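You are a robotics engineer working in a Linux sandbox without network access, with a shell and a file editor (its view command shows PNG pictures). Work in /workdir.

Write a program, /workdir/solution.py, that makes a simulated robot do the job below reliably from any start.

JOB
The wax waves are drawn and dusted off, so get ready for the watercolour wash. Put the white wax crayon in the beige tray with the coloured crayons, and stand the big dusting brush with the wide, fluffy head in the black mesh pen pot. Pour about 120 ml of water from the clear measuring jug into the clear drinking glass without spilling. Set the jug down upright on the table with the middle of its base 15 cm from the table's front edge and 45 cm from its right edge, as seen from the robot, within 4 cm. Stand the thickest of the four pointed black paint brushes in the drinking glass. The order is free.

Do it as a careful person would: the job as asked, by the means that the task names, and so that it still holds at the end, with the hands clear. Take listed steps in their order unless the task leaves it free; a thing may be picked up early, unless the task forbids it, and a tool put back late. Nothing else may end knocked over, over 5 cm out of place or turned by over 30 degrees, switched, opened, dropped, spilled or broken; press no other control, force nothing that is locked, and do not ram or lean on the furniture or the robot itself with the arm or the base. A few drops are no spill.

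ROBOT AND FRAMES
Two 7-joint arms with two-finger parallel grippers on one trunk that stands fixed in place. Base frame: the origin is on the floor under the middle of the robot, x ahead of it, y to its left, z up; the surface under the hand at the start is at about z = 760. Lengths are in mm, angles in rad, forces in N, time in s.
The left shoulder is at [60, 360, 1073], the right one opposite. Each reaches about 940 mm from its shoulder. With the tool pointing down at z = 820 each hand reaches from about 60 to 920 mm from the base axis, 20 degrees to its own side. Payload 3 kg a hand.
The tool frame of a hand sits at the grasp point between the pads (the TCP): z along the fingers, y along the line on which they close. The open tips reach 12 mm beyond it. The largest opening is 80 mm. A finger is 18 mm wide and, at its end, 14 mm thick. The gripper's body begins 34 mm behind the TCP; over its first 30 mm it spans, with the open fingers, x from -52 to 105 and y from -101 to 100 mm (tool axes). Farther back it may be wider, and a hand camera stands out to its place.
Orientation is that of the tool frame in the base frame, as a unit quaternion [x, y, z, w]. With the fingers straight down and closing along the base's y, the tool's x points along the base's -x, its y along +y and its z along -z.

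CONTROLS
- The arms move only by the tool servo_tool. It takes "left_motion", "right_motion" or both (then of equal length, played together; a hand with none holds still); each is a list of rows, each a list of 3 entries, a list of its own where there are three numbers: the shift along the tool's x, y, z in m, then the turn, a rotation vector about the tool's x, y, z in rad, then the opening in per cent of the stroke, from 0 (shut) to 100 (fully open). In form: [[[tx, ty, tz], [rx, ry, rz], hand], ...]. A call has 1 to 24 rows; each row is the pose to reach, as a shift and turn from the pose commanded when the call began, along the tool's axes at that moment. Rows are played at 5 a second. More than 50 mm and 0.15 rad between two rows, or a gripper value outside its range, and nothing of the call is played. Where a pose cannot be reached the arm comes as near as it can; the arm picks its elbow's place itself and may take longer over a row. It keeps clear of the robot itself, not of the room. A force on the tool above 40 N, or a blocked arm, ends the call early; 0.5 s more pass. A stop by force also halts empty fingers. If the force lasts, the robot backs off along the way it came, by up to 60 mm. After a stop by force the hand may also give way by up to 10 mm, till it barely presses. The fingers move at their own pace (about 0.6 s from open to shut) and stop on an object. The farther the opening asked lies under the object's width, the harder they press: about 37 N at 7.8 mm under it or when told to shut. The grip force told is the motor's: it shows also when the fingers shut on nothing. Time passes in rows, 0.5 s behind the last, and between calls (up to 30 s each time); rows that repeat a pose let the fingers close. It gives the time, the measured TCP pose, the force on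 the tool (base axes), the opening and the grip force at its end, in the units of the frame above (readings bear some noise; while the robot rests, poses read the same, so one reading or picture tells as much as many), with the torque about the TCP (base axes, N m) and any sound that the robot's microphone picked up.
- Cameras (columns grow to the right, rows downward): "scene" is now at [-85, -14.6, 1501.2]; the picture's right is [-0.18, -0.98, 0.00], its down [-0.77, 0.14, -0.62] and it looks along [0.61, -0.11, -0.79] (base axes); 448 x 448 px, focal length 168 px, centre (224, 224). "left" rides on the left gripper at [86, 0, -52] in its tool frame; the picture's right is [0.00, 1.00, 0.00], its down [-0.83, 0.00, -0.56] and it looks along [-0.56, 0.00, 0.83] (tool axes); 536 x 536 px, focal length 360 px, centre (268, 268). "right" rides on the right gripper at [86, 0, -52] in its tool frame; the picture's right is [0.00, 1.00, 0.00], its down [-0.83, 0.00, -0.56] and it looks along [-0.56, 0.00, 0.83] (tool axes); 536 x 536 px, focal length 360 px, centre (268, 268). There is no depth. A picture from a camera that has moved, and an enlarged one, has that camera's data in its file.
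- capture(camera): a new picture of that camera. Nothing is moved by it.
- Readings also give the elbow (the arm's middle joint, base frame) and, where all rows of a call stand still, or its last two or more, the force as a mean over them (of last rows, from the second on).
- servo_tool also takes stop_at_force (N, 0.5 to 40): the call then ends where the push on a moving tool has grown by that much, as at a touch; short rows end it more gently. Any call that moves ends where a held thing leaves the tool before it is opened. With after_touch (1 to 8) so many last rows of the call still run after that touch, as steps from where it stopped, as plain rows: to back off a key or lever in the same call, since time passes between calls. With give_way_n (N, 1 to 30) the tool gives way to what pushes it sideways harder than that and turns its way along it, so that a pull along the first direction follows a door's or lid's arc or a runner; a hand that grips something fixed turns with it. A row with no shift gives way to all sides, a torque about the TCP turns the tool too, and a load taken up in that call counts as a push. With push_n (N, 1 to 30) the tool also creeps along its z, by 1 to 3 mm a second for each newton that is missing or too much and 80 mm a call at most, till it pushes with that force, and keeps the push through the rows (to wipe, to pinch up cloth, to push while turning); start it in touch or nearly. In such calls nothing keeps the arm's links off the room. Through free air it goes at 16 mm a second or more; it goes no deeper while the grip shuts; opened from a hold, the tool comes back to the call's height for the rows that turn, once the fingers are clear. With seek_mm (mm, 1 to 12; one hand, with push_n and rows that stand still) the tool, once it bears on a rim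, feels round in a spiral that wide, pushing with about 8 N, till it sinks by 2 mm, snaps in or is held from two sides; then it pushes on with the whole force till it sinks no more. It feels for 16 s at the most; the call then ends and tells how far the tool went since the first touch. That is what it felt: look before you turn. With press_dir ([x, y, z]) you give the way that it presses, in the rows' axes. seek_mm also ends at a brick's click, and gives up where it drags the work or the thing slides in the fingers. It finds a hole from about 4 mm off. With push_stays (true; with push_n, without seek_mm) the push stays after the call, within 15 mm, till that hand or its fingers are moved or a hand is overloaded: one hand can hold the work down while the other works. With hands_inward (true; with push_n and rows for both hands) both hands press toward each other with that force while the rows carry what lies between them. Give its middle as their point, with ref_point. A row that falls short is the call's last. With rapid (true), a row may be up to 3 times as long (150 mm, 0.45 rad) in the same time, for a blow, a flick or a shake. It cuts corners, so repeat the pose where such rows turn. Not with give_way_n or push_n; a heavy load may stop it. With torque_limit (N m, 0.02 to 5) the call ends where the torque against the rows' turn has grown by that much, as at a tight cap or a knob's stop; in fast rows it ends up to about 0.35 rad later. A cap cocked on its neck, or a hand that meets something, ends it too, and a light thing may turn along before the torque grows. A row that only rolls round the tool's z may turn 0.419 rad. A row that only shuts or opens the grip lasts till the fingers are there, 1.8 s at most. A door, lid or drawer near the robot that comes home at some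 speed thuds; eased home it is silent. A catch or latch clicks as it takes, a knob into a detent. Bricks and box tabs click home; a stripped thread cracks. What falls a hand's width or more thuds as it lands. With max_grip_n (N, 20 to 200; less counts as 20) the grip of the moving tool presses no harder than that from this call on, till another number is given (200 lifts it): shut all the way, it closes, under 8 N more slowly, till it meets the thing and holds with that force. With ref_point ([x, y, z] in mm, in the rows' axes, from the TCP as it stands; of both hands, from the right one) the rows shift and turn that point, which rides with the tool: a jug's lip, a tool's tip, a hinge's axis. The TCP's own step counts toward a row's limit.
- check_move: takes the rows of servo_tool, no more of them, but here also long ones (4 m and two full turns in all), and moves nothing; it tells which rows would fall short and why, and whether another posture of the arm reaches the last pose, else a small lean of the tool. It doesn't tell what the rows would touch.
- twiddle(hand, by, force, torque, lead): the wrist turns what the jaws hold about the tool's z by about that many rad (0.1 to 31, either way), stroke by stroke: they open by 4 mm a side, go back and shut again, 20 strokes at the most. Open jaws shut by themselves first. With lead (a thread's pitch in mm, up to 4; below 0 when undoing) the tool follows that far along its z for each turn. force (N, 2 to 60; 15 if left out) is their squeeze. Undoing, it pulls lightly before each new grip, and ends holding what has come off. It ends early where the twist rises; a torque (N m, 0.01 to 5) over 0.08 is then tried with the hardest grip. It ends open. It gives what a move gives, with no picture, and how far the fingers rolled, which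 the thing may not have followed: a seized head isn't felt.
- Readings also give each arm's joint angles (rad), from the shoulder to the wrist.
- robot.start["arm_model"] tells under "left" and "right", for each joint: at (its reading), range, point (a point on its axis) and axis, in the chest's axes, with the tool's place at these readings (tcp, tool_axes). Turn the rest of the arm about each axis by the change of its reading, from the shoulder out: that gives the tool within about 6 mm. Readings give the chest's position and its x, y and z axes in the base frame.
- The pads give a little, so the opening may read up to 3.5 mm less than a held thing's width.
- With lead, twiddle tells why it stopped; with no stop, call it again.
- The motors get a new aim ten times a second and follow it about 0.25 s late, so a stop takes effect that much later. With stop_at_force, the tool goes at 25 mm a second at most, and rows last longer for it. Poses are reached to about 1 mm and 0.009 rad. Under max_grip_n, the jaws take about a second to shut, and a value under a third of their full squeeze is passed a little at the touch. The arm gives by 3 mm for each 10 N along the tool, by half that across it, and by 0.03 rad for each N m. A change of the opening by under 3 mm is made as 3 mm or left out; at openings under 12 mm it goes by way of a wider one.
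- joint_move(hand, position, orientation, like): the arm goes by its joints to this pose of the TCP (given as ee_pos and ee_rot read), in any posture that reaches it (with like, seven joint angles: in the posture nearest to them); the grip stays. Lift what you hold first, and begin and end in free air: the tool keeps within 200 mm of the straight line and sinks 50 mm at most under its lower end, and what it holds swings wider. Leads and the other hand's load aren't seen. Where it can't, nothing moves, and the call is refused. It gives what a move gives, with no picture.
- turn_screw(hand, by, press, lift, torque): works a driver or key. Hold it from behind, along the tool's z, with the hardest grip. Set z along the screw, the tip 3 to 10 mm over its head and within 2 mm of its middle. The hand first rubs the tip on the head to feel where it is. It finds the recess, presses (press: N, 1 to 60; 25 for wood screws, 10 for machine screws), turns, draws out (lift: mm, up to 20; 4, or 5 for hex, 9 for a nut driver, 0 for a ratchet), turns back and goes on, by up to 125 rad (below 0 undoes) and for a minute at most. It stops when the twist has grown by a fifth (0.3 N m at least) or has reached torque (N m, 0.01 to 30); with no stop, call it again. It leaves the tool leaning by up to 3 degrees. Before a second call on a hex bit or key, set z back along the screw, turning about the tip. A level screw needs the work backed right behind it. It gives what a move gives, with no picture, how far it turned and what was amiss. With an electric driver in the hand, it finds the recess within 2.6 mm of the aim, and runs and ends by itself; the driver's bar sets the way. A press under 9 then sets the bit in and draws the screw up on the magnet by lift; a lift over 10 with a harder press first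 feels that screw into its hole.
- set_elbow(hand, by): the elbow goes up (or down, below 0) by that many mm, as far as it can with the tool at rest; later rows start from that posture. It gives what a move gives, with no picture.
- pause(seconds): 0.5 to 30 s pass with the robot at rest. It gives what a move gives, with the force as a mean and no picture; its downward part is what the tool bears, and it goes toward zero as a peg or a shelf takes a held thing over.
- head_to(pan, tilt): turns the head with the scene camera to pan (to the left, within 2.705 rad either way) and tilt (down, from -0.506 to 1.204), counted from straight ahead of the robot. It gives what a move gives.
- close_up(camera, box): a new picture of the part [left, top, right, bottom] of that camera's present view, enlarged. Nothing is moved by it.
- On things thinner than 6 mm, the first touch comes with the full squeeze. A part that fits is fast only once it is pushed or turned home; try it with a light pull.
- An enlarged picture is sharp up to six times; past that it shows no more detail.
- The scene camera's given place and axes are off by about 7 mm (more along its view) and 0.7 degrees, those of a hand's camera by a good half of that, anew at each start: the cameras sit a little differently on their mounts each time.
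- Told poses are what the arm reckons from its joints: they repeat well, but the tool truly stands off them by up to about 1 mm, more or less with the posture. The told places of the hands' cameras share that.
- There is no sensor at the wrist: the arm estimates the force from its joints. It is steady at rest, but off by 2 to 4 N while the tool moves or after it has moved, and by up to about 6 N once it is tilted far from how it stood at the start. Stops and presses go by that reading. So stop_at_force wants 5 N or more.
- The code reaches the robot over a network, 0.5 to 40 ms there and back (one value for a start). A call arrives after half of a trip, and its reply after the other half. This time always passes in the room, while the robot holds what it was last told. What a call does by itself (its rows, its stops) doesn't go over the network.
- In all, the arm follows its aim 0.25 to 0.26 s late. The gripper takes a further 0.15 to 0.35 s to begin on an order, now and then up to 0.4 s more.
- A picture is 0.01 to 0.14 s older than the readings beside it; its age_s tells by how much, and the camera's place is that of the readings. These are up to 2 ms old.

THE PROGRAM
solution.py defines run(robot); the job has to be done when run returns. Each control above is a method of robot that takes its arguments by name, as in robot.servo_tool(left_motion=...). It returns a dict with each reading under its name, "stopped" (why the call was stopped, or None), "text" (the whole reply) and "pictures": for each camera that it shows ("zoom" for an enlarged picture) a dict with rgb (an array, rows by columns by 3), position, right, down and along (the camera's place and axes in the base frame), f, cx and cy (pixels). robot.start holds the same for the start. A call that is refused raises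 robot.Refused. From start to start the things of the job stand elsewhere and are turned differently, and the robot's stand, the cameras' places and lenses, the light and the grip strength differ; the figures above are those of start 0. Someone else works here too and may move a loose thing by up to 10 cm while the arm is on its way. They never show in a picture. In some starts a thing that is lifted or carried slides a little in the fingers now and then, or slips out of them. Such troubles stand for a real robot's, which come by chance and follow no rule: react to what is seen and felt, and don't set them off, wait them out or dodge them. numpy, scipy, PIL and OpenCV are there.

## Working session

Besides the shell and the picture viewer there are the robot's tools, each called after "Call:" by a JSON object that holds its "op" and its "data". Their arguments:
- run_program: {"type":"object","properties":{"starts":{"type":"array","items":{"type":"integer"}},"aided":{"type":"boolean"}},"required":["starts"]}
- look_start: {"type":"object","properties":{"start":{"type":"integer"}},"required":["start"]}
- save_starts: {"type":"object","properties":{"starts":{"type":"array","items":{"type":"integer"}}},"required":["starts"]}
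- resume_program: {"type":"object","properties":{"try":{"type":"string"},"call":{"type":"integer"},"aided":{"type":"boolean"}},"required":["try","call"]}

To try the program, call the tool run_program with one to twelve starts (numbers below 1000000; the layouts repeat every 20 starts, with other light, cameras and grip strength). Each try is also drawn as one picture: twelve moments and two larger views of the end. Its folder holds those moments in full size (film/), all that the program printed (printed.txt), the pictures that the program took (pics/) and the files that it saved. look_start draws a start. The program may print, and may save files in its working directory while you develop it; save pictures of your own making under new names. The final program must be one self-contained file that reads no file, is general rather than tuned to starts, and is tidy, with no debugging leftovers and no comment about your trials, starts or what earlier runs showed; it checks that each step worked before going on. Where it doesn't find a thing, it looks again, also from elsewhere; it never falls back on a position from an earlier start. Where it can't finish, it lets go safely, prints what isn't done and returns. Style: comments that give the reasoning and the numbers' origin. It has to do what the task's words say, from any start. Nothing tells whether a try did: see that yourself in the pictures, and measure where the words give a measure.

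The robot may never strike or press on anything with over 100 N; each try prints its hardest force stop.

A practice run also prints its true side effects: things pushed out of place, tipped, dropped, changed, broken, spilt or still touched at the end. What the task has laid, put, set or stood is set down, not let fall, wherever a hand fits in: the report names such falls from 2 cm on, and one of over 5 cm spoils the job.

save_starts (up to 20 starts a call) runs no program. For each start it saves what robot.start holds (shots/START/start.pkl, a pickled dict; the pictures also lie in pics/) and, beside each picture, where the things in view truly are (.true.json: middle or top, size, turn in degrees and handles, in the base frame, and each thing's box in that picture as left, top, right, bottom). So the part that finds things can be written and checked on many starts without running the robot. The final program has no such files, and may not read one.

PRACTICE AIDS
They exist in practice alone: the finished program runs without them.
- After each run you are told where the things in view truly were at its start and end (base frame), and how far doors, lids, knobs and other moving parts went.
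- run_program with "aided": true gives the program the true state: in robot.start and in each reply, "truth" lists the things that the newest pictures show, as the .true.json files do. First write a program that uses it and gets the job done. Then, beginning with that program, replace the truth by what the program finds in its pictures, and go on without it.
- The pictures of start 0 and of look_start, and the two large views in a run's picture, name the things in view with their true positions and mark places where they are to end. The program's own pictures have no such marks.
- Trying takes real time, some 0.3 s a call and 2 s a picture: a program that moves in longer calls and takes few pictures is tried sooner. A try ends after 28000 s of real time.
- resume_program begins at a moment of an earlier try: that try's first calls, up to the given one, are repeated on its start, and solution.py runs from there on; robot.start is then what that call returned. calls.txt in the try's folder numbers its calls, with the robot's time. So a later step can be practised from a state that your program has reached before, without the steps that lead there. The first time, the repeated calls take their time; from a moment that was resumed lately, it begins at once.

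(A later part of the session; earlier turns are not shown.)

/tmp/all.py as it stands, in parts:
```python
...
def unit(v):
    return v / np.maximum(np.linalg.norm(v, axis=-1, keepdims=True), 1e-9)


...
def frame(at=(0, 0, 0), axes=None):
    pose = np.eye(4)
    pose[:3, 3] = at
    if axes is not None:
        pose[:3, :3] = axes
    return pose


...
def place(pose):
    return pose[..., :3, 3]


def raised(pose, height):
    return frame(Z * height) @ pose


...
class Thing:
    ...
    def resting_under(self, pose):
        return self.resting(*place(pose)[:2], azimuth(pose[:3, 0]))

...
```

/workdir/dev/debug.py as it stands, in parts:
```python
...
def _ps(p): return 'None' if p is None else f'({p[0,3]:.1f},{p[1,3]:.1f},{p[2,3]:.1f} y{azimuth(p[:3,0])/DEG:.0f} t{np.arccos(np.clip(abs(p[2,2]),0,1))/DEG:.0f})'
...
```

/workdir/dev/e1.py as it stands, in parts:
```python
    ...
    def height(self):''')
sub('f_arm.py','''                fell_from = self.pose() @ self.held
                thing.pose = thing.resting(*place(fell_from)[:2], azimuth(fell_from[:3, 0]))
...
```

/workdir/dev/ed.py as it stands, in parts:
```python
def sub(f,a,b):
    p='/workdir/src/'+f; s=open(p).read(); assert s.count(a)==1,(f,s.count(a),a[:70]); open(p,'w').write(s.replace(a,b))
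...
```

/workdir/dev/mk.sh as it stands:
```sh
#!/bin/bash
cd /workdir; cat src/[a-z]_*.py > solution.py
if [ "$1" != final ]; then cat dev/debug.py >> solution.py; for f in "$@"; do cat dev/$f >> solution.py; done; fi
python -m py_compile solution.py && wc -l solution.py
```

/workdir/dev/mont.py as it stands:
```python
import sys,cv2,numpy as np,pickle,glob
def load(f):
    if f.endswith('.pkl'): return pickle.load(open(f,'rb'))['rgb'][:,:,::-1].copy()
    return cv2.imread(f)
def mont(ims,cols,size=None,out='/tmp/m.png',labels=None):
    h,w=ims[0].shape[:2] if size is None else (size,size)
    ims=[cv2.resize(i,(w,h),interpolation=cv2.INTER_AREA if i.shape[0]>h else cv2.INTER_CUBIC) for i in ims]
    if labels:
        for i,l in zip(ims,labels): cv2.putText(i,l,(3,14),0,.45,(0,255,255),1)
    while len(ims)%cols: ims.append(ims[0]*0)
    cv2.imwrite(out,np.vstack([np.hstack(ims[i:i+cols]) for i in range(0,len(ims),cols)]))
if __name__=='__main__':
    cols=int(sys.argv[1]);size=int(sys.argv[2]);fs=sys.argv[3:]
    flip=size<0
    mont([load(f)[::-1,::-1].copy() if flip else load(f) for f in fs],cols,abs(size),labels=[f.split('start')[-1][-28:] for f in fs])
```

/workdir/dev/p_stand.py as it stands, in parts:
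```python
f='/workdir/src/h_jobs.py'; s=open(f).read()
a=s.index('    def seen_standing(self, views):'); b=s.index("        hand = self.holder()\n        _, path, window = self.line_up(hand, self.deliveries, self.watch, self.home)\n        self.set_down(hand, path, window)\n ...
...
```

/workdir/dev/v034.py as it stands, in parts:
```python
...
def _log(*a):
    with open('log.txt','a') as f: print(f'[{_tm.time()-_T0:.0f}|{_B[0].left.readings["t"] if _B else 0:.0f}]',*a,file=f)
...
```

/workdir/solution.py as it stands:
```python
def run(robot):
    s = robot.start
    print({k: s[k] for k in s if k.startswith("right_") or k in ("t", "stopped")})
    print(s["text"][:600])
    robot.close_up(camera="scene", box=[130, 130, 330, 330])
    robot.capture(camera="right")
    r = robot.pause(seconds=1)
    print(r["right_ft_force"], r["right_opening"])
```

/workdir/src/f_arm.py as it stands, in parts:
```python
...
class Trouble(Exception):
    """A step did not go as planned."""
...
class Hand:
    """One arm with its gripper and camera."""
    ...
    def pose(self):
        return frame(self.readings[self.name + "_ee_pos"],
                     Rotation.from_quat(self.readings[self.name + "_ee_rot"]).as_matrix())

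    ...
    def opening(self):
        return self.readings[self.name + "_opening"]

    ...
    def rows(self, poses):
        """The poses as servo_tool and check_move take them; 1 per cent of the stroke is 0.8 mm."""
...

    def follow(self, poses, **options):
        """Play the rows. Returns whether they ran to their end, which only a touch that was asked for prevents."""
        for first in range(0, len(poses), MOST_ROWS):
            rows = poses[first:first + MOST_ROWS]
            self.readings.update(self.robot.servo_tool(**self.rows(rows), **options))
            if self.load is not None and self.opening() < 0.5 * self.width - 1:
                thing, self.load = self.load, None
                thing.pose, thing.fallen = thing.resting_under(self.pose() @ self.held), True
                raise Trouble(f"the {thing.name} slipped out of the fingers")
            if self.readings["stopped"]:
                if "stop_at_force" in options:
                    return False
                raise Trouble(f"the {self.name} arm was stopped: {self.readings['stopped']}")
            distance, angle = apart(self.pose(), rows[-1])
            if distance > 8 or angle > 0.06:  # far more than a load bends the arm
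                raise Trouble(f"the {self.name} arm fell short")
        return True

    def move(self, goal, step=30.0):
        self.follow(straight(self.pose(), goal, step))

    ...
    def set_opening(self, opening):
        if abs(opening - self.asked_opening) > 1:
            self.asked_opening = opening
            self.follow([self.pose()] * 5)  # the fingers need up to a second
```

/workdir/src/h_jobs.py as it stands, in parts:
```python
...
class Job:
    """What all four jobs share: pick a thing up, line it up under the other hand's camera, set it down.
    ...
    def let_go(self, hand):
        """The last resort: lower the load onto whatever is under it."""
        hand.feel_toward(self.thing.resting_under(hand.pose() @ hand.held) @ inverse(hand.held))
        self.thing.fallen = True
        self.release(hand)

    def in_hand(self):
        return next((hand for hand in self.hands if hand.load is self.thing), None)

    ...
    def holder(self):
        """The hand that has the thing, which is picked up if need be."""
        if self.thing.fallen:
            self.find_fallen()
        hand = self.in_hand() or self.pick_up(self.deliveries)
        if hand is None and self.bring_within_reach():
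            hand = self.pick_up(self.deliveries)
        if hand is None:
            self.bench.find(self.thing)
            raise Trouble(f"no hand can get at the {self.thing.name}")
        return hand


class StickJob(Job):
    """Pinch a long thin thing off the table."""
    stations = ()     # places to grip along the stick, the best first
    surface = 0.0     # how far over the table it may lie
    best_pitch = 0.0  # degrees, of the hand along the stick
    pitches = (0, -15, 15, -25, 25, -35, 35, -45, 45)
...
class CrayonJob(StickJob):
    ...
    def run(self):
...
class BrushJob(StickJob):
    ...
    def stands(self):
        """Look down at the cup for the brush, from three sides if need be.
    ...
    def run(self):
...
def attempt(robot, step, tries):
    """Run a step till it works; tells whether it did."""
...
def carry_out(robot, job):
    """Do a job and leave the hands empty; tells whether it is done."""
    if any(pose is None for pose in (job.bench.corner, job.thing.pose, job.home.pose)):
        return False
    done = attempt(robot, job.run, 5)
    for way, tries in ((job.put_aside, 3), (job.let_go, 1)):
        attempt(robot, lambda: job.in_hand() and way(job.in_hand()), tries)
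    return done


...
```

Call:
{"op": "resume_program", "data": {"try": "039_start294", "call": 110}}

```text
start 294: the program ran to its end; ended at 232 s after 3 calls; force stops 0; side effects: jug is still touched; picture: runs/040_start294/film.png
truly, at the start (base frame, mm): white wax crayon middle [836.0, 205.0, 768.0], turned 93.0 degrees; crayon tray top [565.0, 284.0, 762.0], turned 15.0 degrees; soft dusting brush middle [423.0, -16.0, 770.0], turned 91.0 degrees; pen pot top [640.0, 440.0, 764.0], turned -90.0 degrees; measuring jug middle [603.0, 3.0, 832.0], turned -168.0 degrees; brush glass middle [404.0, 158.0, 806.0], turned 14.0 degrees; front of the craft table top [505.0, 150.0, 760.0], turned -90.0 degrees; thick paint brush middle [670.0, 249.0, 766.0], turned -90.0 degrees; brush glass top [404.0, 158.0, 772.0], turned 14.0 degrees; mixing flap middle [718.0, -21.0, 771.0], turned to 180.0 degrees (shut 0.0, open 180.0); brown paint pan middle [755.0, -77.0, 766.0], turned -101.0 degrees; dark indigo paint pan middle [758.0, -61.0, 766.0], turned -101.0 degrees; pink paint pan middle [761.0, -45.0, 766.0], turned -101.0 degrees; dark green paint pan middle [790.0, -82.0, 766.0], turned -101.0 degrees; yellow wax crayon middle [503.0, 267.0, 766.0], turned 105.0 degrees; orange wax crayon middle [514.0, 270.0, 766.0], turned 107.0 degrees
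truly, at the end (base frame, mm): white wax crayon middle [594.0, 293.0, 766.0], turned 68.0 degrees; crayon tray top [565.0, 284.0, 762.0], turned 15.0 degrees; soft dusting brush middle [620.0, 437.0, 849.0], turned -166.0 degrees; pen pot top [640.0, 440.0, 764.0], turned -90.0 degrees; measuring jug middle [577.0, -6.0, 838.0], turned -152.0 degrees; brush glass middle [404.0, 158.0, 806.0], turned 14.0 degrees; front of the craft table top [505.0, 150.0, 760.0], turned -90.0 degrees; thick paint brush middle [670.0, 249.0, 766.0], turned -90.0 degrees; brush glass top [404.0, 158.0, 772.0], turned 14.0 degrees; mixing flap middle [718.0, -21.0, 771.0], turned to 180.0 degrees (shut 0.0, open 180.0); dark indigo paint pan middle [758.0, -61.0, 766.0], turned -101.0 degrees; pink paint pan middle [761.0, -45.0, 766.0], turned -101.0 degrees; orange pan of yellow paint middle [765.0, -22.0, 766.0], turned -101.0 degrees; dark violet paint pan middle [769.0, -4.0, 766.0], turned -101.0 degrees; crimson paint pan middle [773.0, 17.0, 766.0], turned -101.0 degrees; watercolour tin middle [781.0, -33.0, 766.0], turned -101.0 degrees
truly, parts that move: mixing flap turns from 0 (shut) to 180 (open) degrees: 180 at the start, 180 to 180 on the way, 180 at the end
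{'stopped': 'stopped in row 9 (right hand): the held thing left the tool; the commanded pose is now the measured one', 't': 230.0, 'right_ee_pos': [531.3, -39.4, 904.6], 'right_ee_rot': [0.885, -0.466, -0.001, -0.002], 'right_ft_force': [3.2, 3.1, 1.4], 'right_wrist_torque': [-0.08, 0.09, 0.13], 'right_opening': 6.0, 'right_finger_force': 22.9, 'right_joint angles': [0.22, 0.316, 0.38, 2.145, -0.175, 0.705, -1.456], 'right_elbow': [220.1, -293.0, 1348.9]}
t: 230.0
left_ee_pos: [399.8, 560.7, 1149.8]
left_ee_rot: [0.0, 1.0, -0.002, 0.002]
left_ft_force: [-1.3, 1.2, 0.1]
left_wrist_torque: [-0.15, -0.33, 0.16]
left_opening: 80.1
left_finger_force: 0.0
left_joint angles: [-0.517, -0.52, -0.016, 2.382, -0.003, 1.276, -0.529]
left_elbow: [-15.0, 318.9, 1387.9]
right_ee_pos: [531.3, -39.4, 904.6]
right_ee_rot: [0.885, -0.466, -0.001, -0.002]
right_ft_force: [3.2, 3.1, 1.4]
right_wrist_torque: [-0.08, 0.09, 0.13]
right_opening: 6.0
right_finger_force: 22.9
right_joint angles: [0.22, 0.316, 0.38, 2.145, -0.175, 0.705, -1.456]
right_elbow: [220.1, -293.
[3.6, 3.2, 0.8] 6.0
```

```bash
cd /workdir/dev; ./mk.sh final; ls ../runs/040_start294/pics ../runs/040_start294/film | tail -30; python mont.py 3 -560 $(ls ../runs/040_start294/pics/*.png | tail -2) $(ls ../runs/040_start294/film/* | tail -1)
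```

```text
2003 solution.py
../runs/040_start294/film:
00_0s.png
01_15s.png
02_56s.png
03_67s.png
04_80s.png
05_98s.png
06_118s.png
07_134s.png
08_155s.png
09_176s.png
10_211s.png
11_232s.png

../runs/040_start294/pics:
136_zoom.json
136_zoom.png
137_right.json
137_right.png
```

View /tmp/m.png

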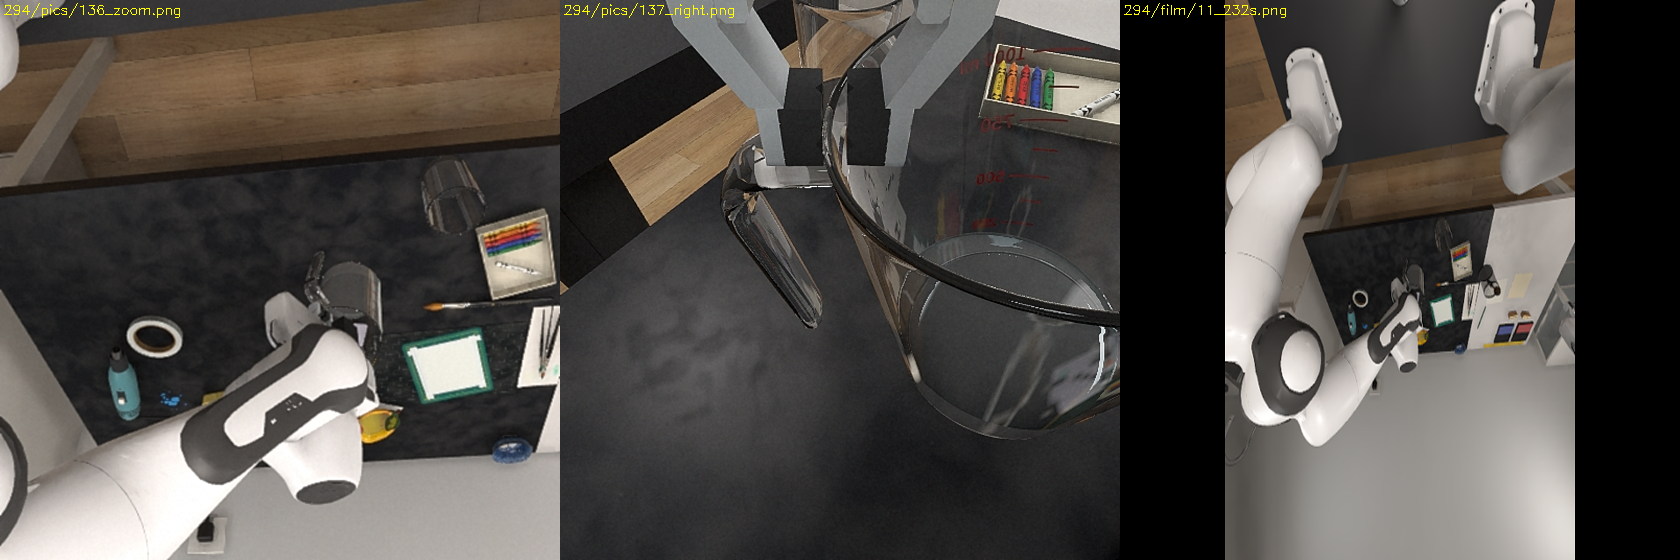

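```bash
cd /workdir/dev; cat > p_slip.py <<'E'
from ed import *
sub('f_arm.py','''            if self.load is not None and self.opening() < 0.5 * self.width - 1:
                thing, self.load = self.load, None
                thing.pose, thing.fallen = thing.resting_under(self.pose() @ self.held), True
                raise Trouble(f"the {thing.name} slipped out of the fingers")
''','''            self.check_load()
''')
sub('f_arm.py','''    def follow(self, poses, **options):
''','''    def check_load(self):
        """The fingers shut further once their load slips; a slide along a taper changes their opening less."""
        if self.load is None or self.opening() > max(0.5 * self.width - 1, self.width - 10):
            return
        self.readings.update(self.robot.servo_tool(**self.rows([self.pose()] * 3)))  # lets them come to rest
        thing = self.load
        thing.pose, thing.fallen = thing.resting_under(self.pose() @ self.held), True
        if self.opening() > 2.5:  # they have caught it again by a thinner part, such as the jug's rim
            self.width = self.opening()
            raise Trouble(f"the {thing.name} slid down in the fingers")
        self.load = None
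        self.set_opening(self.width + 12)  # shut, they might still drag it along by a thin wall
        raise Trouble(f"the {thing.name} slipped out of the fingers")

    def follow(self, poses, **options):
''')
sub('h_jobs.py','''            raise Trouble(f"no hand can get at the {self.thing.name}")
        return hand
''','''            raise Trouble(f"no hand can get at the {self.thing.name}")
        return hand

    def go_on(self):
        """Run the job from where it stands. A load that barely hangs in the fingers is set down and taken anew."""
        if self.thing.fallen and self.in_hand():
            self.let_go(self.in_hand())
        self.run()
''')
sub('h_jobs.py','attempt(robot, job.run, 5)','attempt(robot, job.go_on, 5)')
E
python p_slip.py; awk 'length>120' ../src/*.py; grep -h "took jug" ../runs/*/log.txt | awk '$(NF-1)<20' | tail -12
cat > x8.py <<'E'
_SEED=800
def _inject_jug(rng,nth):
    f=Hand.follow; n=[0]
    def follow(h,poses,**o):
        if h.load is not None and h.load.name=='jug' and 'try_go' in [x.name for x in _tb.extract_stack()[-2:]] and len(poses)>10:
            n[0]+=1
            if n[0] in nth:
                r=int(len(poses)*rng.uniform(.3,.9)); f(h,poses[:r])
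                _log('INJECT jug',_ps(h.pose()@h.held)); h.asked_opening=h.width+14; f(h,[h.pose()]*4); h.asked_opening=0
                try: f(h,[h.pose()]*6)
                finally: _log('opening',h.opening())
                return f(h,poses[r:])
        return f(h,poses,**o)
    Hand.follow=follow
def _inject_by_cup(rng,off):
    f=Job.set_down; done=[]
    def set_down(j,h,path,window=None):
        if isinstance(j,BrushJob) and window and j not in done:
            done.append(j); d=place(h.pose()@h.held)-place(j.home.pose); d[2]=0
            if off: h.move(frame(-unit(d)*off)@h.pose(),10.)
            _log('INJECT cup',j.thing.name,_ps(h.pose()@h.held)); h.asked_opening=h.width+30; h.follow([h.pose()]*5); h.move(raised(h.pose(),30)); h.asked_opening=0; h.follow([h.pose()]*6)
        return f(j,h,path,window)
    Job.set_down=set_down
def _scenario(k,rng,robot,b,c,d,j,p):
    if k in (14,3,10,6): j.poured=0.; _inject_jug(rng,(1,3)); return [j]
    _inject_by_cup(rng,0 if k==9 else 62); return [d,p]
E
./mk.sh x3.py x8.py
```

```text
[184|83] took jug right (412.6,-277.2,893.0 y-105 t0) at [ 40. -40. 133.] width 5.4 23.1
[207|86] took jug right (448.0,-312.3,893.0 y-93 t0) at [ 15. -55. 133.] width 3.9 26.3
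2126 solution.py
```

Call:
{"op": "run_program", "data": {"starts": [14,3,10,6,19,11,9], "aided": true}}

```text
start 14: the program ran to its end; ended at 310 s after 169 calls; force stops 0; side effects: none; picture: runs/041_start14/film.png
truly, at the start (base frame, mm): white wax crayon middle [836.0, 205.0, 768.0], turned 93.0 degrees; crayon tray top [565.0, 284.0, 762.0], turned 15.0 degrees; soft dusting brush middle [423.0, -16.0, 770.0], turned 91.0 degrees; pen pot top [640.0, 440.0, 764.0], turned -90.0 degrees; measuring jug middle [603.0, 3.0, 832.0], turned -168.0 degrees; brush glass middle [404.0, 158.0, 806.0], turned 14.0 degrees; front of the craft table top [505.0, 150.0, 760.0], turned -90.0 degrees; thick paint brush middle [670.0, 249.0, 766.0], turned -90.0 degrees; mixing flap middle [718.0, -21.0, 771.0], turned to 180.0 degrees (shut 0.0, open 180.0); yellow wax crayon middle [503.0, 267.0, 766.0], turned 105.0 degrees; orange wax crayon middle [514.0, 270.0, 766.0], turned 107.0 degrees; brown paint pan middle [755.0, -77.0, 766.0], turned -101.0 degrees; red wax crayon middle [526.0, 273.0, 766.0], turned 105.0 degrees; dark indigo paint pan middle [758.0, -61.0, 766.0], turned -101.0 degrees; blue wax crayon middle [537.0, 276.0, 766.0], turned 107.0 degrees; pink paint pan middle [761.0, -45.0, 766.0], turned -101.0 degrees
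truly, at the end (base frame, mm): white wax crayon middle [836.0, 205.0, 768.0], turned 93.0 degrees; crayon tray top [565.0, 284.0, 762.0], turned 15.0 degrees; soft dusting brush middle [423.0, -16.0, 770.0], turned 91.0 degrees; pen pot top [640.0, 440.0, 764.0], turned -90.0 degrees; measuring jug middle [529.0, -165.0, 832.0], turned -58.0 degrees; brush glass middle [404.0, 158.0, 806.0], turned 14.0 degrees; front of the craft table top [505.0, 150.0, 760.0], turned -90.0 degrees; thick paint brush middle [670.0, 249.0, 766.0], turned -90.0 degrees; brush glass top [404.0, 158.0, 772.0], turned 14.0 degrees; pen pot middle [640.0, 440.0, 809.0], turned -90.0 degrees
truly, parts that move: mixing flap turns from 0 (shut) to 180 (open) degrees: 180 at the start, 180 to 180 on the way, 180 at the end
Trouble: the jug slid down in the fingers.
The glass holds about 128 ml.
Trouble: the jug slid down in the fingers.
The jug stands 181 mm from the front edge and 574 mm from the right one.
The jug stands 150 mm from the front edge and 448 mm from the right one.
undone []

start 3: the program ran to its end; ended at 307 s after 167 calls; force stops 0; side effects: none; picture: runs/041_start3/film.png
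truly, at the start (base frame, mm): white wax crayon middle [736.0, 5.0, 768.0], turned 93.0 degrees; crayon tray top [344.0, 272.0, 762.0], turned -69.0 degrees; soft dusting brush middle [347.0, -41.0, 770.0], turned 68.0 degrees; measuring jug middle [394.0, -295.0, 832.0], turned 72.0 degrees; brush glass middle [477.0, -46.0, 806.0], turned 32.0 degrees; front of the craft table top [405.0, -50.0, 760.0], turned -90.0 degrees; thick paint brush middle [562.0, -9.0, 766.0], turned -86.0 degrees; mixing flap middle [618.0, -221.0, 771.0], turned to 180.0 degrees (shut 0.0, open 180.0); pen pot middle [528.0, 253.0, 809.0], turned -165.0 degrees; fine paint brush middle [672.0, 174.0, 763.0], turned 4.0 degrees; thin paint brush middle [692.0, 165.0, 764.0], turned 7.0 degrees; medium paint brush middle [701.0, 184.0, 765.0], turned 0.0 degrees; narrow brush towel middle [711.0, 178.0, 760.0], its own corners [[596.0, 216.0, 760.0], [598.0, 136.0, 760.0], [827.0, 141.0, 762.0], [825.0, 220.0, 761.0]], 100% lying open; pink paint pan middle [661.0, -245.0, 766.0], turned -101.0 degrees; dark indigo paint pan middle [658.0, -261.0, 766.0], turned -101.0 degrees; orange pan of yellow paint middle [665.0, -222.0, 766.0], turned -101.0 degrees
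truly, at the end (base frame, mm): white wax crayon middle [736.0, 5.0, 768.0], turned 93.0 degrees; crayon tray top [344.0, 272.0, 762.0], turned -69.0 degrees; soft dusting brush middle [347.0, -41.0, 770.0], turned 68.0 degrees; pen pot top [528.0, 253.0, 764.0], turned -165.0 degrees; measuring jug middle [429.0, -360.0, 832.0], turned -59.0 degrees; brush glass middle [477.0, -46.0, 806.0], turned 32.0 degrees; front of the craft table top [405.0, -50.0, 760.0], turned -90.0 degrees; thick paint brush middle [562.0, -9.0, 766.0], turned -86.0 degrees; brush glass top [477.0, -46.0, 772.0], turned 32.0 degrees; roll of paper tape middle [595.0, -560.0, 766.0], turned -90.0 degrees
truly, parts that move: mixing flap turns from 0 (shut) to 180 (open) degrees: 180 at the start, 180 to 180 on the way, 180 at the end; heat tool switch slides from 0 (shut) to 12 (open) mm: 0 at the start, 0 to 0 on the way, 0 at the end; watercolour tin lid turns from 0 (shut) to 180 (open) degrees: 180 at the start, 180 to 180 on the way, 180 at the end; pan clip slides from 0 (shut) to 1 (open) mm: -0.1 at the start, -0.1 to -0.1 on the way, -0.1 at the end
Trouble: the jug slid down in the fingers.
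The glass holds about 124 ml.
Trouble: the jug slid down in the fingers.
The jug stands 200 mm from the front edge and 486 mm from the right one.
The jug stands 149 mm from the front edge and 449 mm from the right one.
undone []

start 10: the program ran to its end; ended at 345 s after 192 calls; force stops 0; side effects: swatch card tipped; swatch card was pushed out of place; picture: runs/041_start10/film.png
truly, at the start (base frame, mm): white wax crayon middle [786.0, 155.0, 768.0], turned 93.0 degrees; crayon tray top [460.0, 413.0, 762.0], turned 109.0 degrees; soft dusting brush middle [386.0, 35.0, 770.0], turned -94.0 degrees; pen pot top [590.0, 390.0, 764.0], turned -90.0 degrees; measuring jug middle [527.0, -132.0, 832.0], turned 87.0 degrees; brush glass middle [543.0, 170.0, 806.0], turned 17.0 degrees; front of the craft table top [455.0, 100.0, 760.0], turned -90.0 degrees; thick paint brush middle [620.0, 199.0, 766.0], turned -90.0 degrees; pen pot middle [590.0, 390.0, 809.0], turned -90.0 degrees; blue wax crayon middle [470.0, 385.0, 766.0], turned -160.0 degrees; green wax crayon middle [466.0, 396.0, 766.0], turned -161.0 degrees; red wax crayon middle [474.0, 374.0, 766.0], turned -161.0 degrees; orange wax crayon middle [477.0, 363.0, 766.0], turned -160.0 degrees; yellow wax crayon middle [481.0, 353.0, 766.0], turned -161.0 degrees; crayon tray middle [460.0, 413.0, 769.0], turned 109.0 degrees; mixing flap middle [668.0, -71.0, 771.0], turned to 180.0 degrees (shut 0.0, open 180.0)
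truly, at the end (base frame, mm): white wax crayon middle [786.0, 155.0, 768.0], turned 93.0 degrees; crayon tray top [460.0, 413.0, 762.0], turned 109.0 degrees; soft dusting brush middle [386.0, 35.0, 770.0], turned -94.0 degrees; pen pot top [590.0, 390.0, 764.0], turned -90.0 degrees; measuring jug middle [483.0, -206.0, 832.0], turned -28.0 degrees; brush glass middle [543.0, 170.0, 806.0], turned 17.0 degrees; front of the craft table top [455.0, 100.0, 760.0], turned -90.0 degrees; thick paint brush middle [620.0, 199.0, 766.0], turned -90.0 degrees; brush glass top [543.0, 170.0, 772.0], turned 17.0 degrees; crayon tray middle [460.0, 413.0, 769.0], turned 109.0 degrees; green wax crayon middle [466.0, 396.0, 766.0], turned -161.0 degrees; blue wax crayon middle [470.0, 385.0, 766.0], turned -160.0 degrees; red wax crayon middle [474.0, 374.0, 766.0], turned -161.0 degrees; pen pot middle [590.0, 390.0, 809.0], turned -90.0 degrees; orange wax crayon middle [477.0, 363.0, 766.0], turned -160.0 degrees; yellow wax crayon middle [481.0, 353.0, 766.0], turned -161.0 degrees
truly, parts that move: mixing flap turns from 0 (shut) to 180 (open) degrees: 180 at the start, 180 to 180 on the way, 180 at the end; watercolour tin lid turns from 0 (shut) to 180 (open) degrees: 180 at the start, 180 to 180 on the way, 180 at the end; pan clip slides from 0 (shut) to 1 (open) mm: -0.1 at the start, -0.1 to -0.1 on the way, -0.1 at the end
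Trouble: the jug slid down in the fingers.
The glass holds about 125 ml.
Trouble: the jug slid down in the fingers.
The jug stands 274 mm from the front edge and 576 mm from the right one.
The jug stands 152 mm from the front edge and 451 mm from the right one.
undone []

start 6: the program ran to its end; ended at 309 s after 171 calls; force stops 0; side effects: none; picture: runs/041_start6/film.png
truly, at the start (base frame, mm): white wax crayon middle [736.0, 55.0, 768.0], turned 93.0 degrees; crayon tray top [471.0, 125.0, 762.0], turned 80.0 degrees; soft dusting brush middle [310.0, 237.0, 770.0], turned 73.0 degrees; pen pot top [540.0, 290.0, 764.0], turned -90.0 degrees; measuring jug middle [476.0, -374.0, 832.0], turned 6.0 degrees; brush glass middle [491.0, -71.0, 806.0], turned -146.0 degrees; front of the craft table top [405.0, 0.0, 760.0], turned -90.0 degrees; thick paint brush middle [570.0, 99.0, 766.0], turned -90.0 degrees; brown paint pan middle [655.0, -227.0, 766.0], turned -101.0 degrees; dark green paint pan middle [690.0, -232.0, 766.0], turned -101.0 degrees; dark indigo paint pan middle [658.0, -211.0, 766.0], turned -101.0 degrees; red paint pan middle [693.0, -212.0, 766.0], turned -101.0 degrees; pink paint pan middle [661.0, -195.0, 766.0], turned -101.0 degrees; pen pot middle [540.0, 290.0, 809.0], turned -90.0 degrees; mixing flap middle [618.0, -171.0, 771.0], turned to 180.0 degrees (shut 0.0, open 180.0); olive pan of lemon paint middle [697.0, -196.0, 766.0], turned -101.0 degrees
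truly, at the end (base frame, mm): white wax crayon middle [736.0, 55.0, 768.0], turned 93.0 degrees; crayon tray top [471.0, 125.0, 762.0], turned 80.0 degrees; soft dusting brush middle [310.0, 237.0, 770.0], turned 73.0 degrees; pen pot top [540.0, 290.0, 764.0], turned -90.0 degrees; measuring jug middle [427.0, -310.0, 832.0], turned -57.0 degrees; brush glass middle [491.0, -71.0, 806.0], turned -146.0 degrees; front of the craft table top [405.0, 0.0, 760.0], turned -90.0 degrees; thick paint brush middle [570.0, 99.0, 766.0], turned -90.0 degrees; brush glass top [491.0, -71.0, 772.0], turned -146.0 degrees; roll of paper tape middle [595.0, -510.0, 766.0], turned -90.0 degrees
truly, parts that move: mixing flap turns from 0 (shut) to 180 (open) degrees: 180 at the start, 180 to 180 on the way, 180 at the end; heat tool switch slides from 0 (shut) to 12 (open) mm: 0 at the start, 0 to 0 on the way, 0 at the end; watercolour tin lid turns from 0 (shut) to 180 (open) degrees: 180 at the start, 180 to 180 on the way, 180 at the end; pan clip slides from 0 (shut) to 1 (open) mm: -0.1 at the start, -0.1 to -0.1 on the way, -0.1 at the end
Trouble: the jug slid down in the fingers.
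The glass holds about 125 ml.
Trouble: the jug slid down in the fingers.
The jug stands 230 mm from the front edge and 472 mm from the right one.
The jug stands 150 mm from the front edge and 450 mm from the right one.
undone []

start 19: the program ran to its end; ended at 498 s after 237 calls; force stops 0; side effects: none; picture: runs/041_start19/film.png
truly, at the start (base frame, mm): white wax crayon middle [786.0, 105.0, 768.0], turned 93.0 degrees; crayon tray top [496.0, 224.0, 762.0], turned -65.0 degrees; soft dusting brush middle [356.0, 186.0, 770.0], turned -84.0 degrees; pen pot top [578.0, 380.0, 764.0], turned 104.0 degrees; measuring jug middle [410.0, -315.0, 832.0], turned -61.0 degrees; brush glass middle [472.0, 51.0, 806.0], turned -135.0 degrees; front of the craft table top [455.0, 50.0, 760.0], turned -90.0 degrees; thick paint brush middle [641.0, 19.0, 766.0], turned 91.0 degrees; green wax crayon middle [488.0, 240.0, 766.0], turned 25.0 degrees; blue wax crayon middle [484.0, 251.0, 766.0], turned 26.0 degrees; red wax crayon middle [479.0, 261.0, 766.0], turned 25.0 degrees; orange wax crayon middle [474.0, 272.0, 766.0], turned 26.0 degrees; crayon tray middle [496.0, 224.0, 769.0], turned -65.0 degrees; yellow wax crayon middle [469.0, 282.0, 766.0], turned 25.0 degrees; pen pot middle [578.0, 380.0, 809.0], turned 104.0 degrees; mixing flap middle [668.0, -121.0, 771.0], turned to 180.0 degrees (shut 0.0, open 180.0)
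truly, at the end (base frame, mm): white wax crayon middle [788.0, 105.0, 768.0], turned 94.0 degrees; crayon tray top [496.0, 224.0, 762.0], turned -65.0 degrees; soft dusting brush middle [558.0, 380.0, 849.0], turned 179.0 degrees; pen pot top [579.0, 380.0, 764.0], turned 104.0 degrees; measuring jug middle [410.0, -315.0, 832.0], turned -61.0 degrees; brush glass middle [472.0, 51.0, 806.0], turned -134.0 degrees; front of the craft table top [455.0, 50.0, 760.0], turned -90.0 degrees; thick paint brush middle [435.0, 55.0, 862.0], turned -2.0 degrees; brush glass top [472.0, 51.0, 772.0], turned -134.0 degrees; pen pot middle [579.0, 380.0, 809.0], turned 104.0 degrees
truly, parts that move: mixing flap turns from 0 (shut) to 180 (open) degrees: 180 at the start, 168.5 to 180 on the way, 180 at the end; watercolour tin lid turns from 0 (shut) to 180 (open) degrees: 180 at the start, 180 to 180 on the way, 180 at the end; pan clip slides from 0 (shut) to 1 (open) mm: -0.1 at the start, -0.1 to -0.1 on the way, -0.1 at the end
Trouble: the dusting brush slipped out of the fingers.
Trouble: the dusting brush slipped out of the fingers.
Trouble: the thick paint brush slipped out of the fingers.
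undone []

start 11: the program ran to its end; ended at 710 s after 327 calls; force stops 7, the hardest at 49 N; side effects: none; picture: runs/041_start11/film.png
truly, at the start (base frame, mm): white wax crayon middle [836.0, 55.0, 768.0], turned 93.0 degrees; crayon tray top [439.0, 293.0, 762.0], turned -91.0 degrees; soft dusting brush middle [394.0, -22.0, 770.0], turned 87.0 degrees; measuring jug middle [564.0, -221.0, 832.0], turned 94.0 degrees; brush glass middle [483.0, -29.0, 806.0], turned -173.0 degrees; front of the craft table top [505.0, 0.0, 760.0], turned -90.0 degrees; thick paint brush middle [670.0, 99.0, 766.0], turned -90.0 degrees; pen pot middle [642.0, 315.0, 809.0], turned 92.0 degrees; mixing flap middle [718.0, -171.0, 771.0], turned to 180.0 degrees (shut 0.0, open 180.0); crayon tray middle [439.0, 293.0, 769.0], turned -91.0 degrees; green wax crayon middle [439.0, 311.0, 766.0], turned -1.0 degrees; blue wax crayon middle [440.0, 322.0, 766.0], turned 0.0 degrees; red wax crayon middle [440.0, 334.0, 766.0], turned -1.0 degrees; orange wax crayon middle [440.0, 345.0, 766.0], turned 0.0 degrees; yellow wax crayon middle [440.0, 357.0, 766.0], turned -1.0 degrees; brown paint pan middle [755.0, -227.0, 766.0], turned -101.0 degrees
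truly, at the end (base frame, mm): white wax crayon middle [836.0, 55.0, 768.0], turned 93.0 degrees; crayon tray top [439.0, 293.0, 762.0], turned -91.0 degrees; soft dusting brush middle [657.0, 316.0, 850.0], turned -160.0 degrees; pen pot top [674.0, 329.0, 764.0], turned 96.0 degrees; measuring jug middle [564.0, -221.0, 832.0], turned 94.0 degrees; brush glass middle [475.0, -82.0, 806.0], turned -174.0 degrees; front of the craft table top [505.0, 0.0, 760.0], turned -90.0 degrees; thick paint brush middle [488.0, -117.0, 862.0], turned 107.0 degrees; brush glass top [475.0, -82.0, 772.0], turned -174.0 degrees; yellow wax crayon middle [440.0, 357.0, 766.0], turned -1.0 degrees; orange wax crayon middle [440.0, 345.0, 766.0], turned 0.0 degrees; red wax crayon middle [440.0, 334.0, 766.0], turned -1.0 degrees
truly, parts that move: mixing flap turns from 0 (shut) to 180 (open) degrees: 180 at the start, 180 to 180 on the way, 180 at the end; watercolour tin lid turns from 0 (shut) to 180 (open) degrees: 180 at the start, 180 to 180 on the way, 180 at the end; pan clip slides from 0 (shut) to 1 (open) mm: -0.1 at the start, -0.1 to -0.1 on the way, -0.1 at the end
Trouble: the dusting brush slipped out of the fingers.
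Trouble: the left arm fell short.
Trouble: the dusting brush has been moved.
Trouble: the left arm was stopped: stopped in row 12 (left hand): the force on the tool passed its limit at 40 N (the readings are from after the stop); the commanded pose is now the measured one.
Trouble: the left arm was stopped: stopped in row 3 (left hand): the force on the tool passed its limit at 45 N (the readings are from after the stop); the commanded pose is now the measured one.
Trouble: the thick paint brush slipped out of the fingers.
Trouble: the left arm was stopped: stopped in row 6 (left hand): the force on the tool passed its limit at 48 N (the readings are from after the stop); the commanded pose is now the measured one.
Trouble: the left arm was stopped: stopped in row 3 (left hand): the force on the tool passed its limit at 45 N (the readings are from after the stop); the commanded pose is now the measured one.
Trouble: the left arm was stopped: stopped in row 3 (left hand): the force on the tool passed its limit at 49 N (the readings are from after the stop); the commanded pose is now the measured one.
Trouble: the left arm was stopped: stopped in row 3 (left hand): the force on the tool passed its limit at 46 N (the readings are from after the stop); the commanded pose is now the measured one.
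Trouble: the left arm was stopped: stopped in row 3 (left hand): the force on the tool passed its limit at 43 N (the readings are from after the stop); the commanded pose is now the measured one.
undone ['stand the dusting brush in the pen pot']

start 9: the program ran to its end; ended at 344 s after 161 calls; force stops 0; side effects: none; picture: runs/041_start9/film.png
truly, at the start (base frame, mm): white wax crayon middle [736.0, 155.0, 768.0], turned 93.0 degrees; crayon tray top [415.0, 419.0, 762.0], turned 87.0 degrees; soft dusting brush middle [330.0, 180.0, 770.0], turned -90.0 degrees; pen pot top [531.0, 349.0, 764.0], turned 96.0 degrees; measuring jug middle [488.0, -207.0, 832.0], turned 44.0 degrees; brush glass middle [411.0, 65.0, 806.0], turned 18.0 degrees; front of the craft table top [405.0, 100.0, 760.0], turned -90.0 degrees; thick paint brush middle [552.0, 49.0, 766.0], turned 81.0 degrees; pen pot middle [531.0, 349.0, 809.0], turned 96.0 degrees; mixing flap middle [618.0, -71.0, 771.0], turned to 180.0 degrees (shut 0.0, open 180.0); pink paint pan middle [661.0, -95.0, 766.0], turned -101.0 degrees; dark indigo paint pan middle [658.0, -111.0, 766.0], turned -101.0 degrees; orange pan of yellow paint middle [665.0, -73.0, 766.0], turned -101.0 degrees; brown paint pan middle [655.0, -127.0, 766.0], turned -101.0 degrees; dark violet paint pan middle [669.0, -54.0, 766.0], turned -101.0 degrees; crimson paint pan middle [673.0, -33.0, 766.0], turned -101.0 degrees
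truly, at the end (base frame, mm): white wax crayon middle [736.0, 155.0, 768.0], turned 93.0 degrees; crayon tray top [415.0, 419.0, 762.0], turned 87.0 degrees; soft dusting brush middle [512.0, 358.0, 849.0], turned 155.0 degrees; pen pot top [531.0, 349.0, 764.0], turned 96.0 degrees; measuring jug middle [488.0, -207.0, 832.0], turned 44.0 degrees; brush glass middle [411.0, 65.0, 806.0], turned 18.0 degrees; front of the craft table top [405.0, 100.0, 760.0], turned -90.0 degrees; thick paint brush middle [374.0, 69.0, 862.0], turned -1.0 degrees; brush glass top [411.0, 65.0, 772.0], turned 18.0 degrees; crayon tray middle [415.0, 419.0, 769.0], turned 87.0 degrees; green wax crayon middle [414.0, 401.0, 766.0], turned 177.0 degrees; blue wax crayon middle [414.0, 389.0, 766.0], turned 178.0 degrees; red wax crayon middle [413.0, 378.0, 766.0], turned 177.0 degrees; pen pot middle [531.0, 349.0, 809.0], turned 96.0 degrees; orange wax crayon middle [413.0, 366.0, 766.0], turned 178.0 degrees; yellow wax crayon middle [412.0, 355.0, 766.0], turned 177.0 degrees
truly, parts that move: mixing flap turns from 0 (shut) to 180 (open) degrees: 180 at the start, 180 to 180 on the way, 180 at the end; heat tool switch slides from 0 (shut) to 12 (open) mm: 0 at the start, 0 to 0 on the way, 0 at the end; pan clip slides from 0 (shut) to 1 (open) mm: -0.1 at the start, -0.1 to -0.1 on the way, -0.1 at the end
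Trouble: the dusting brush slipped out of the fingers.
Trouble: the thick paint brush slipped out of the fingers.
undone []
```

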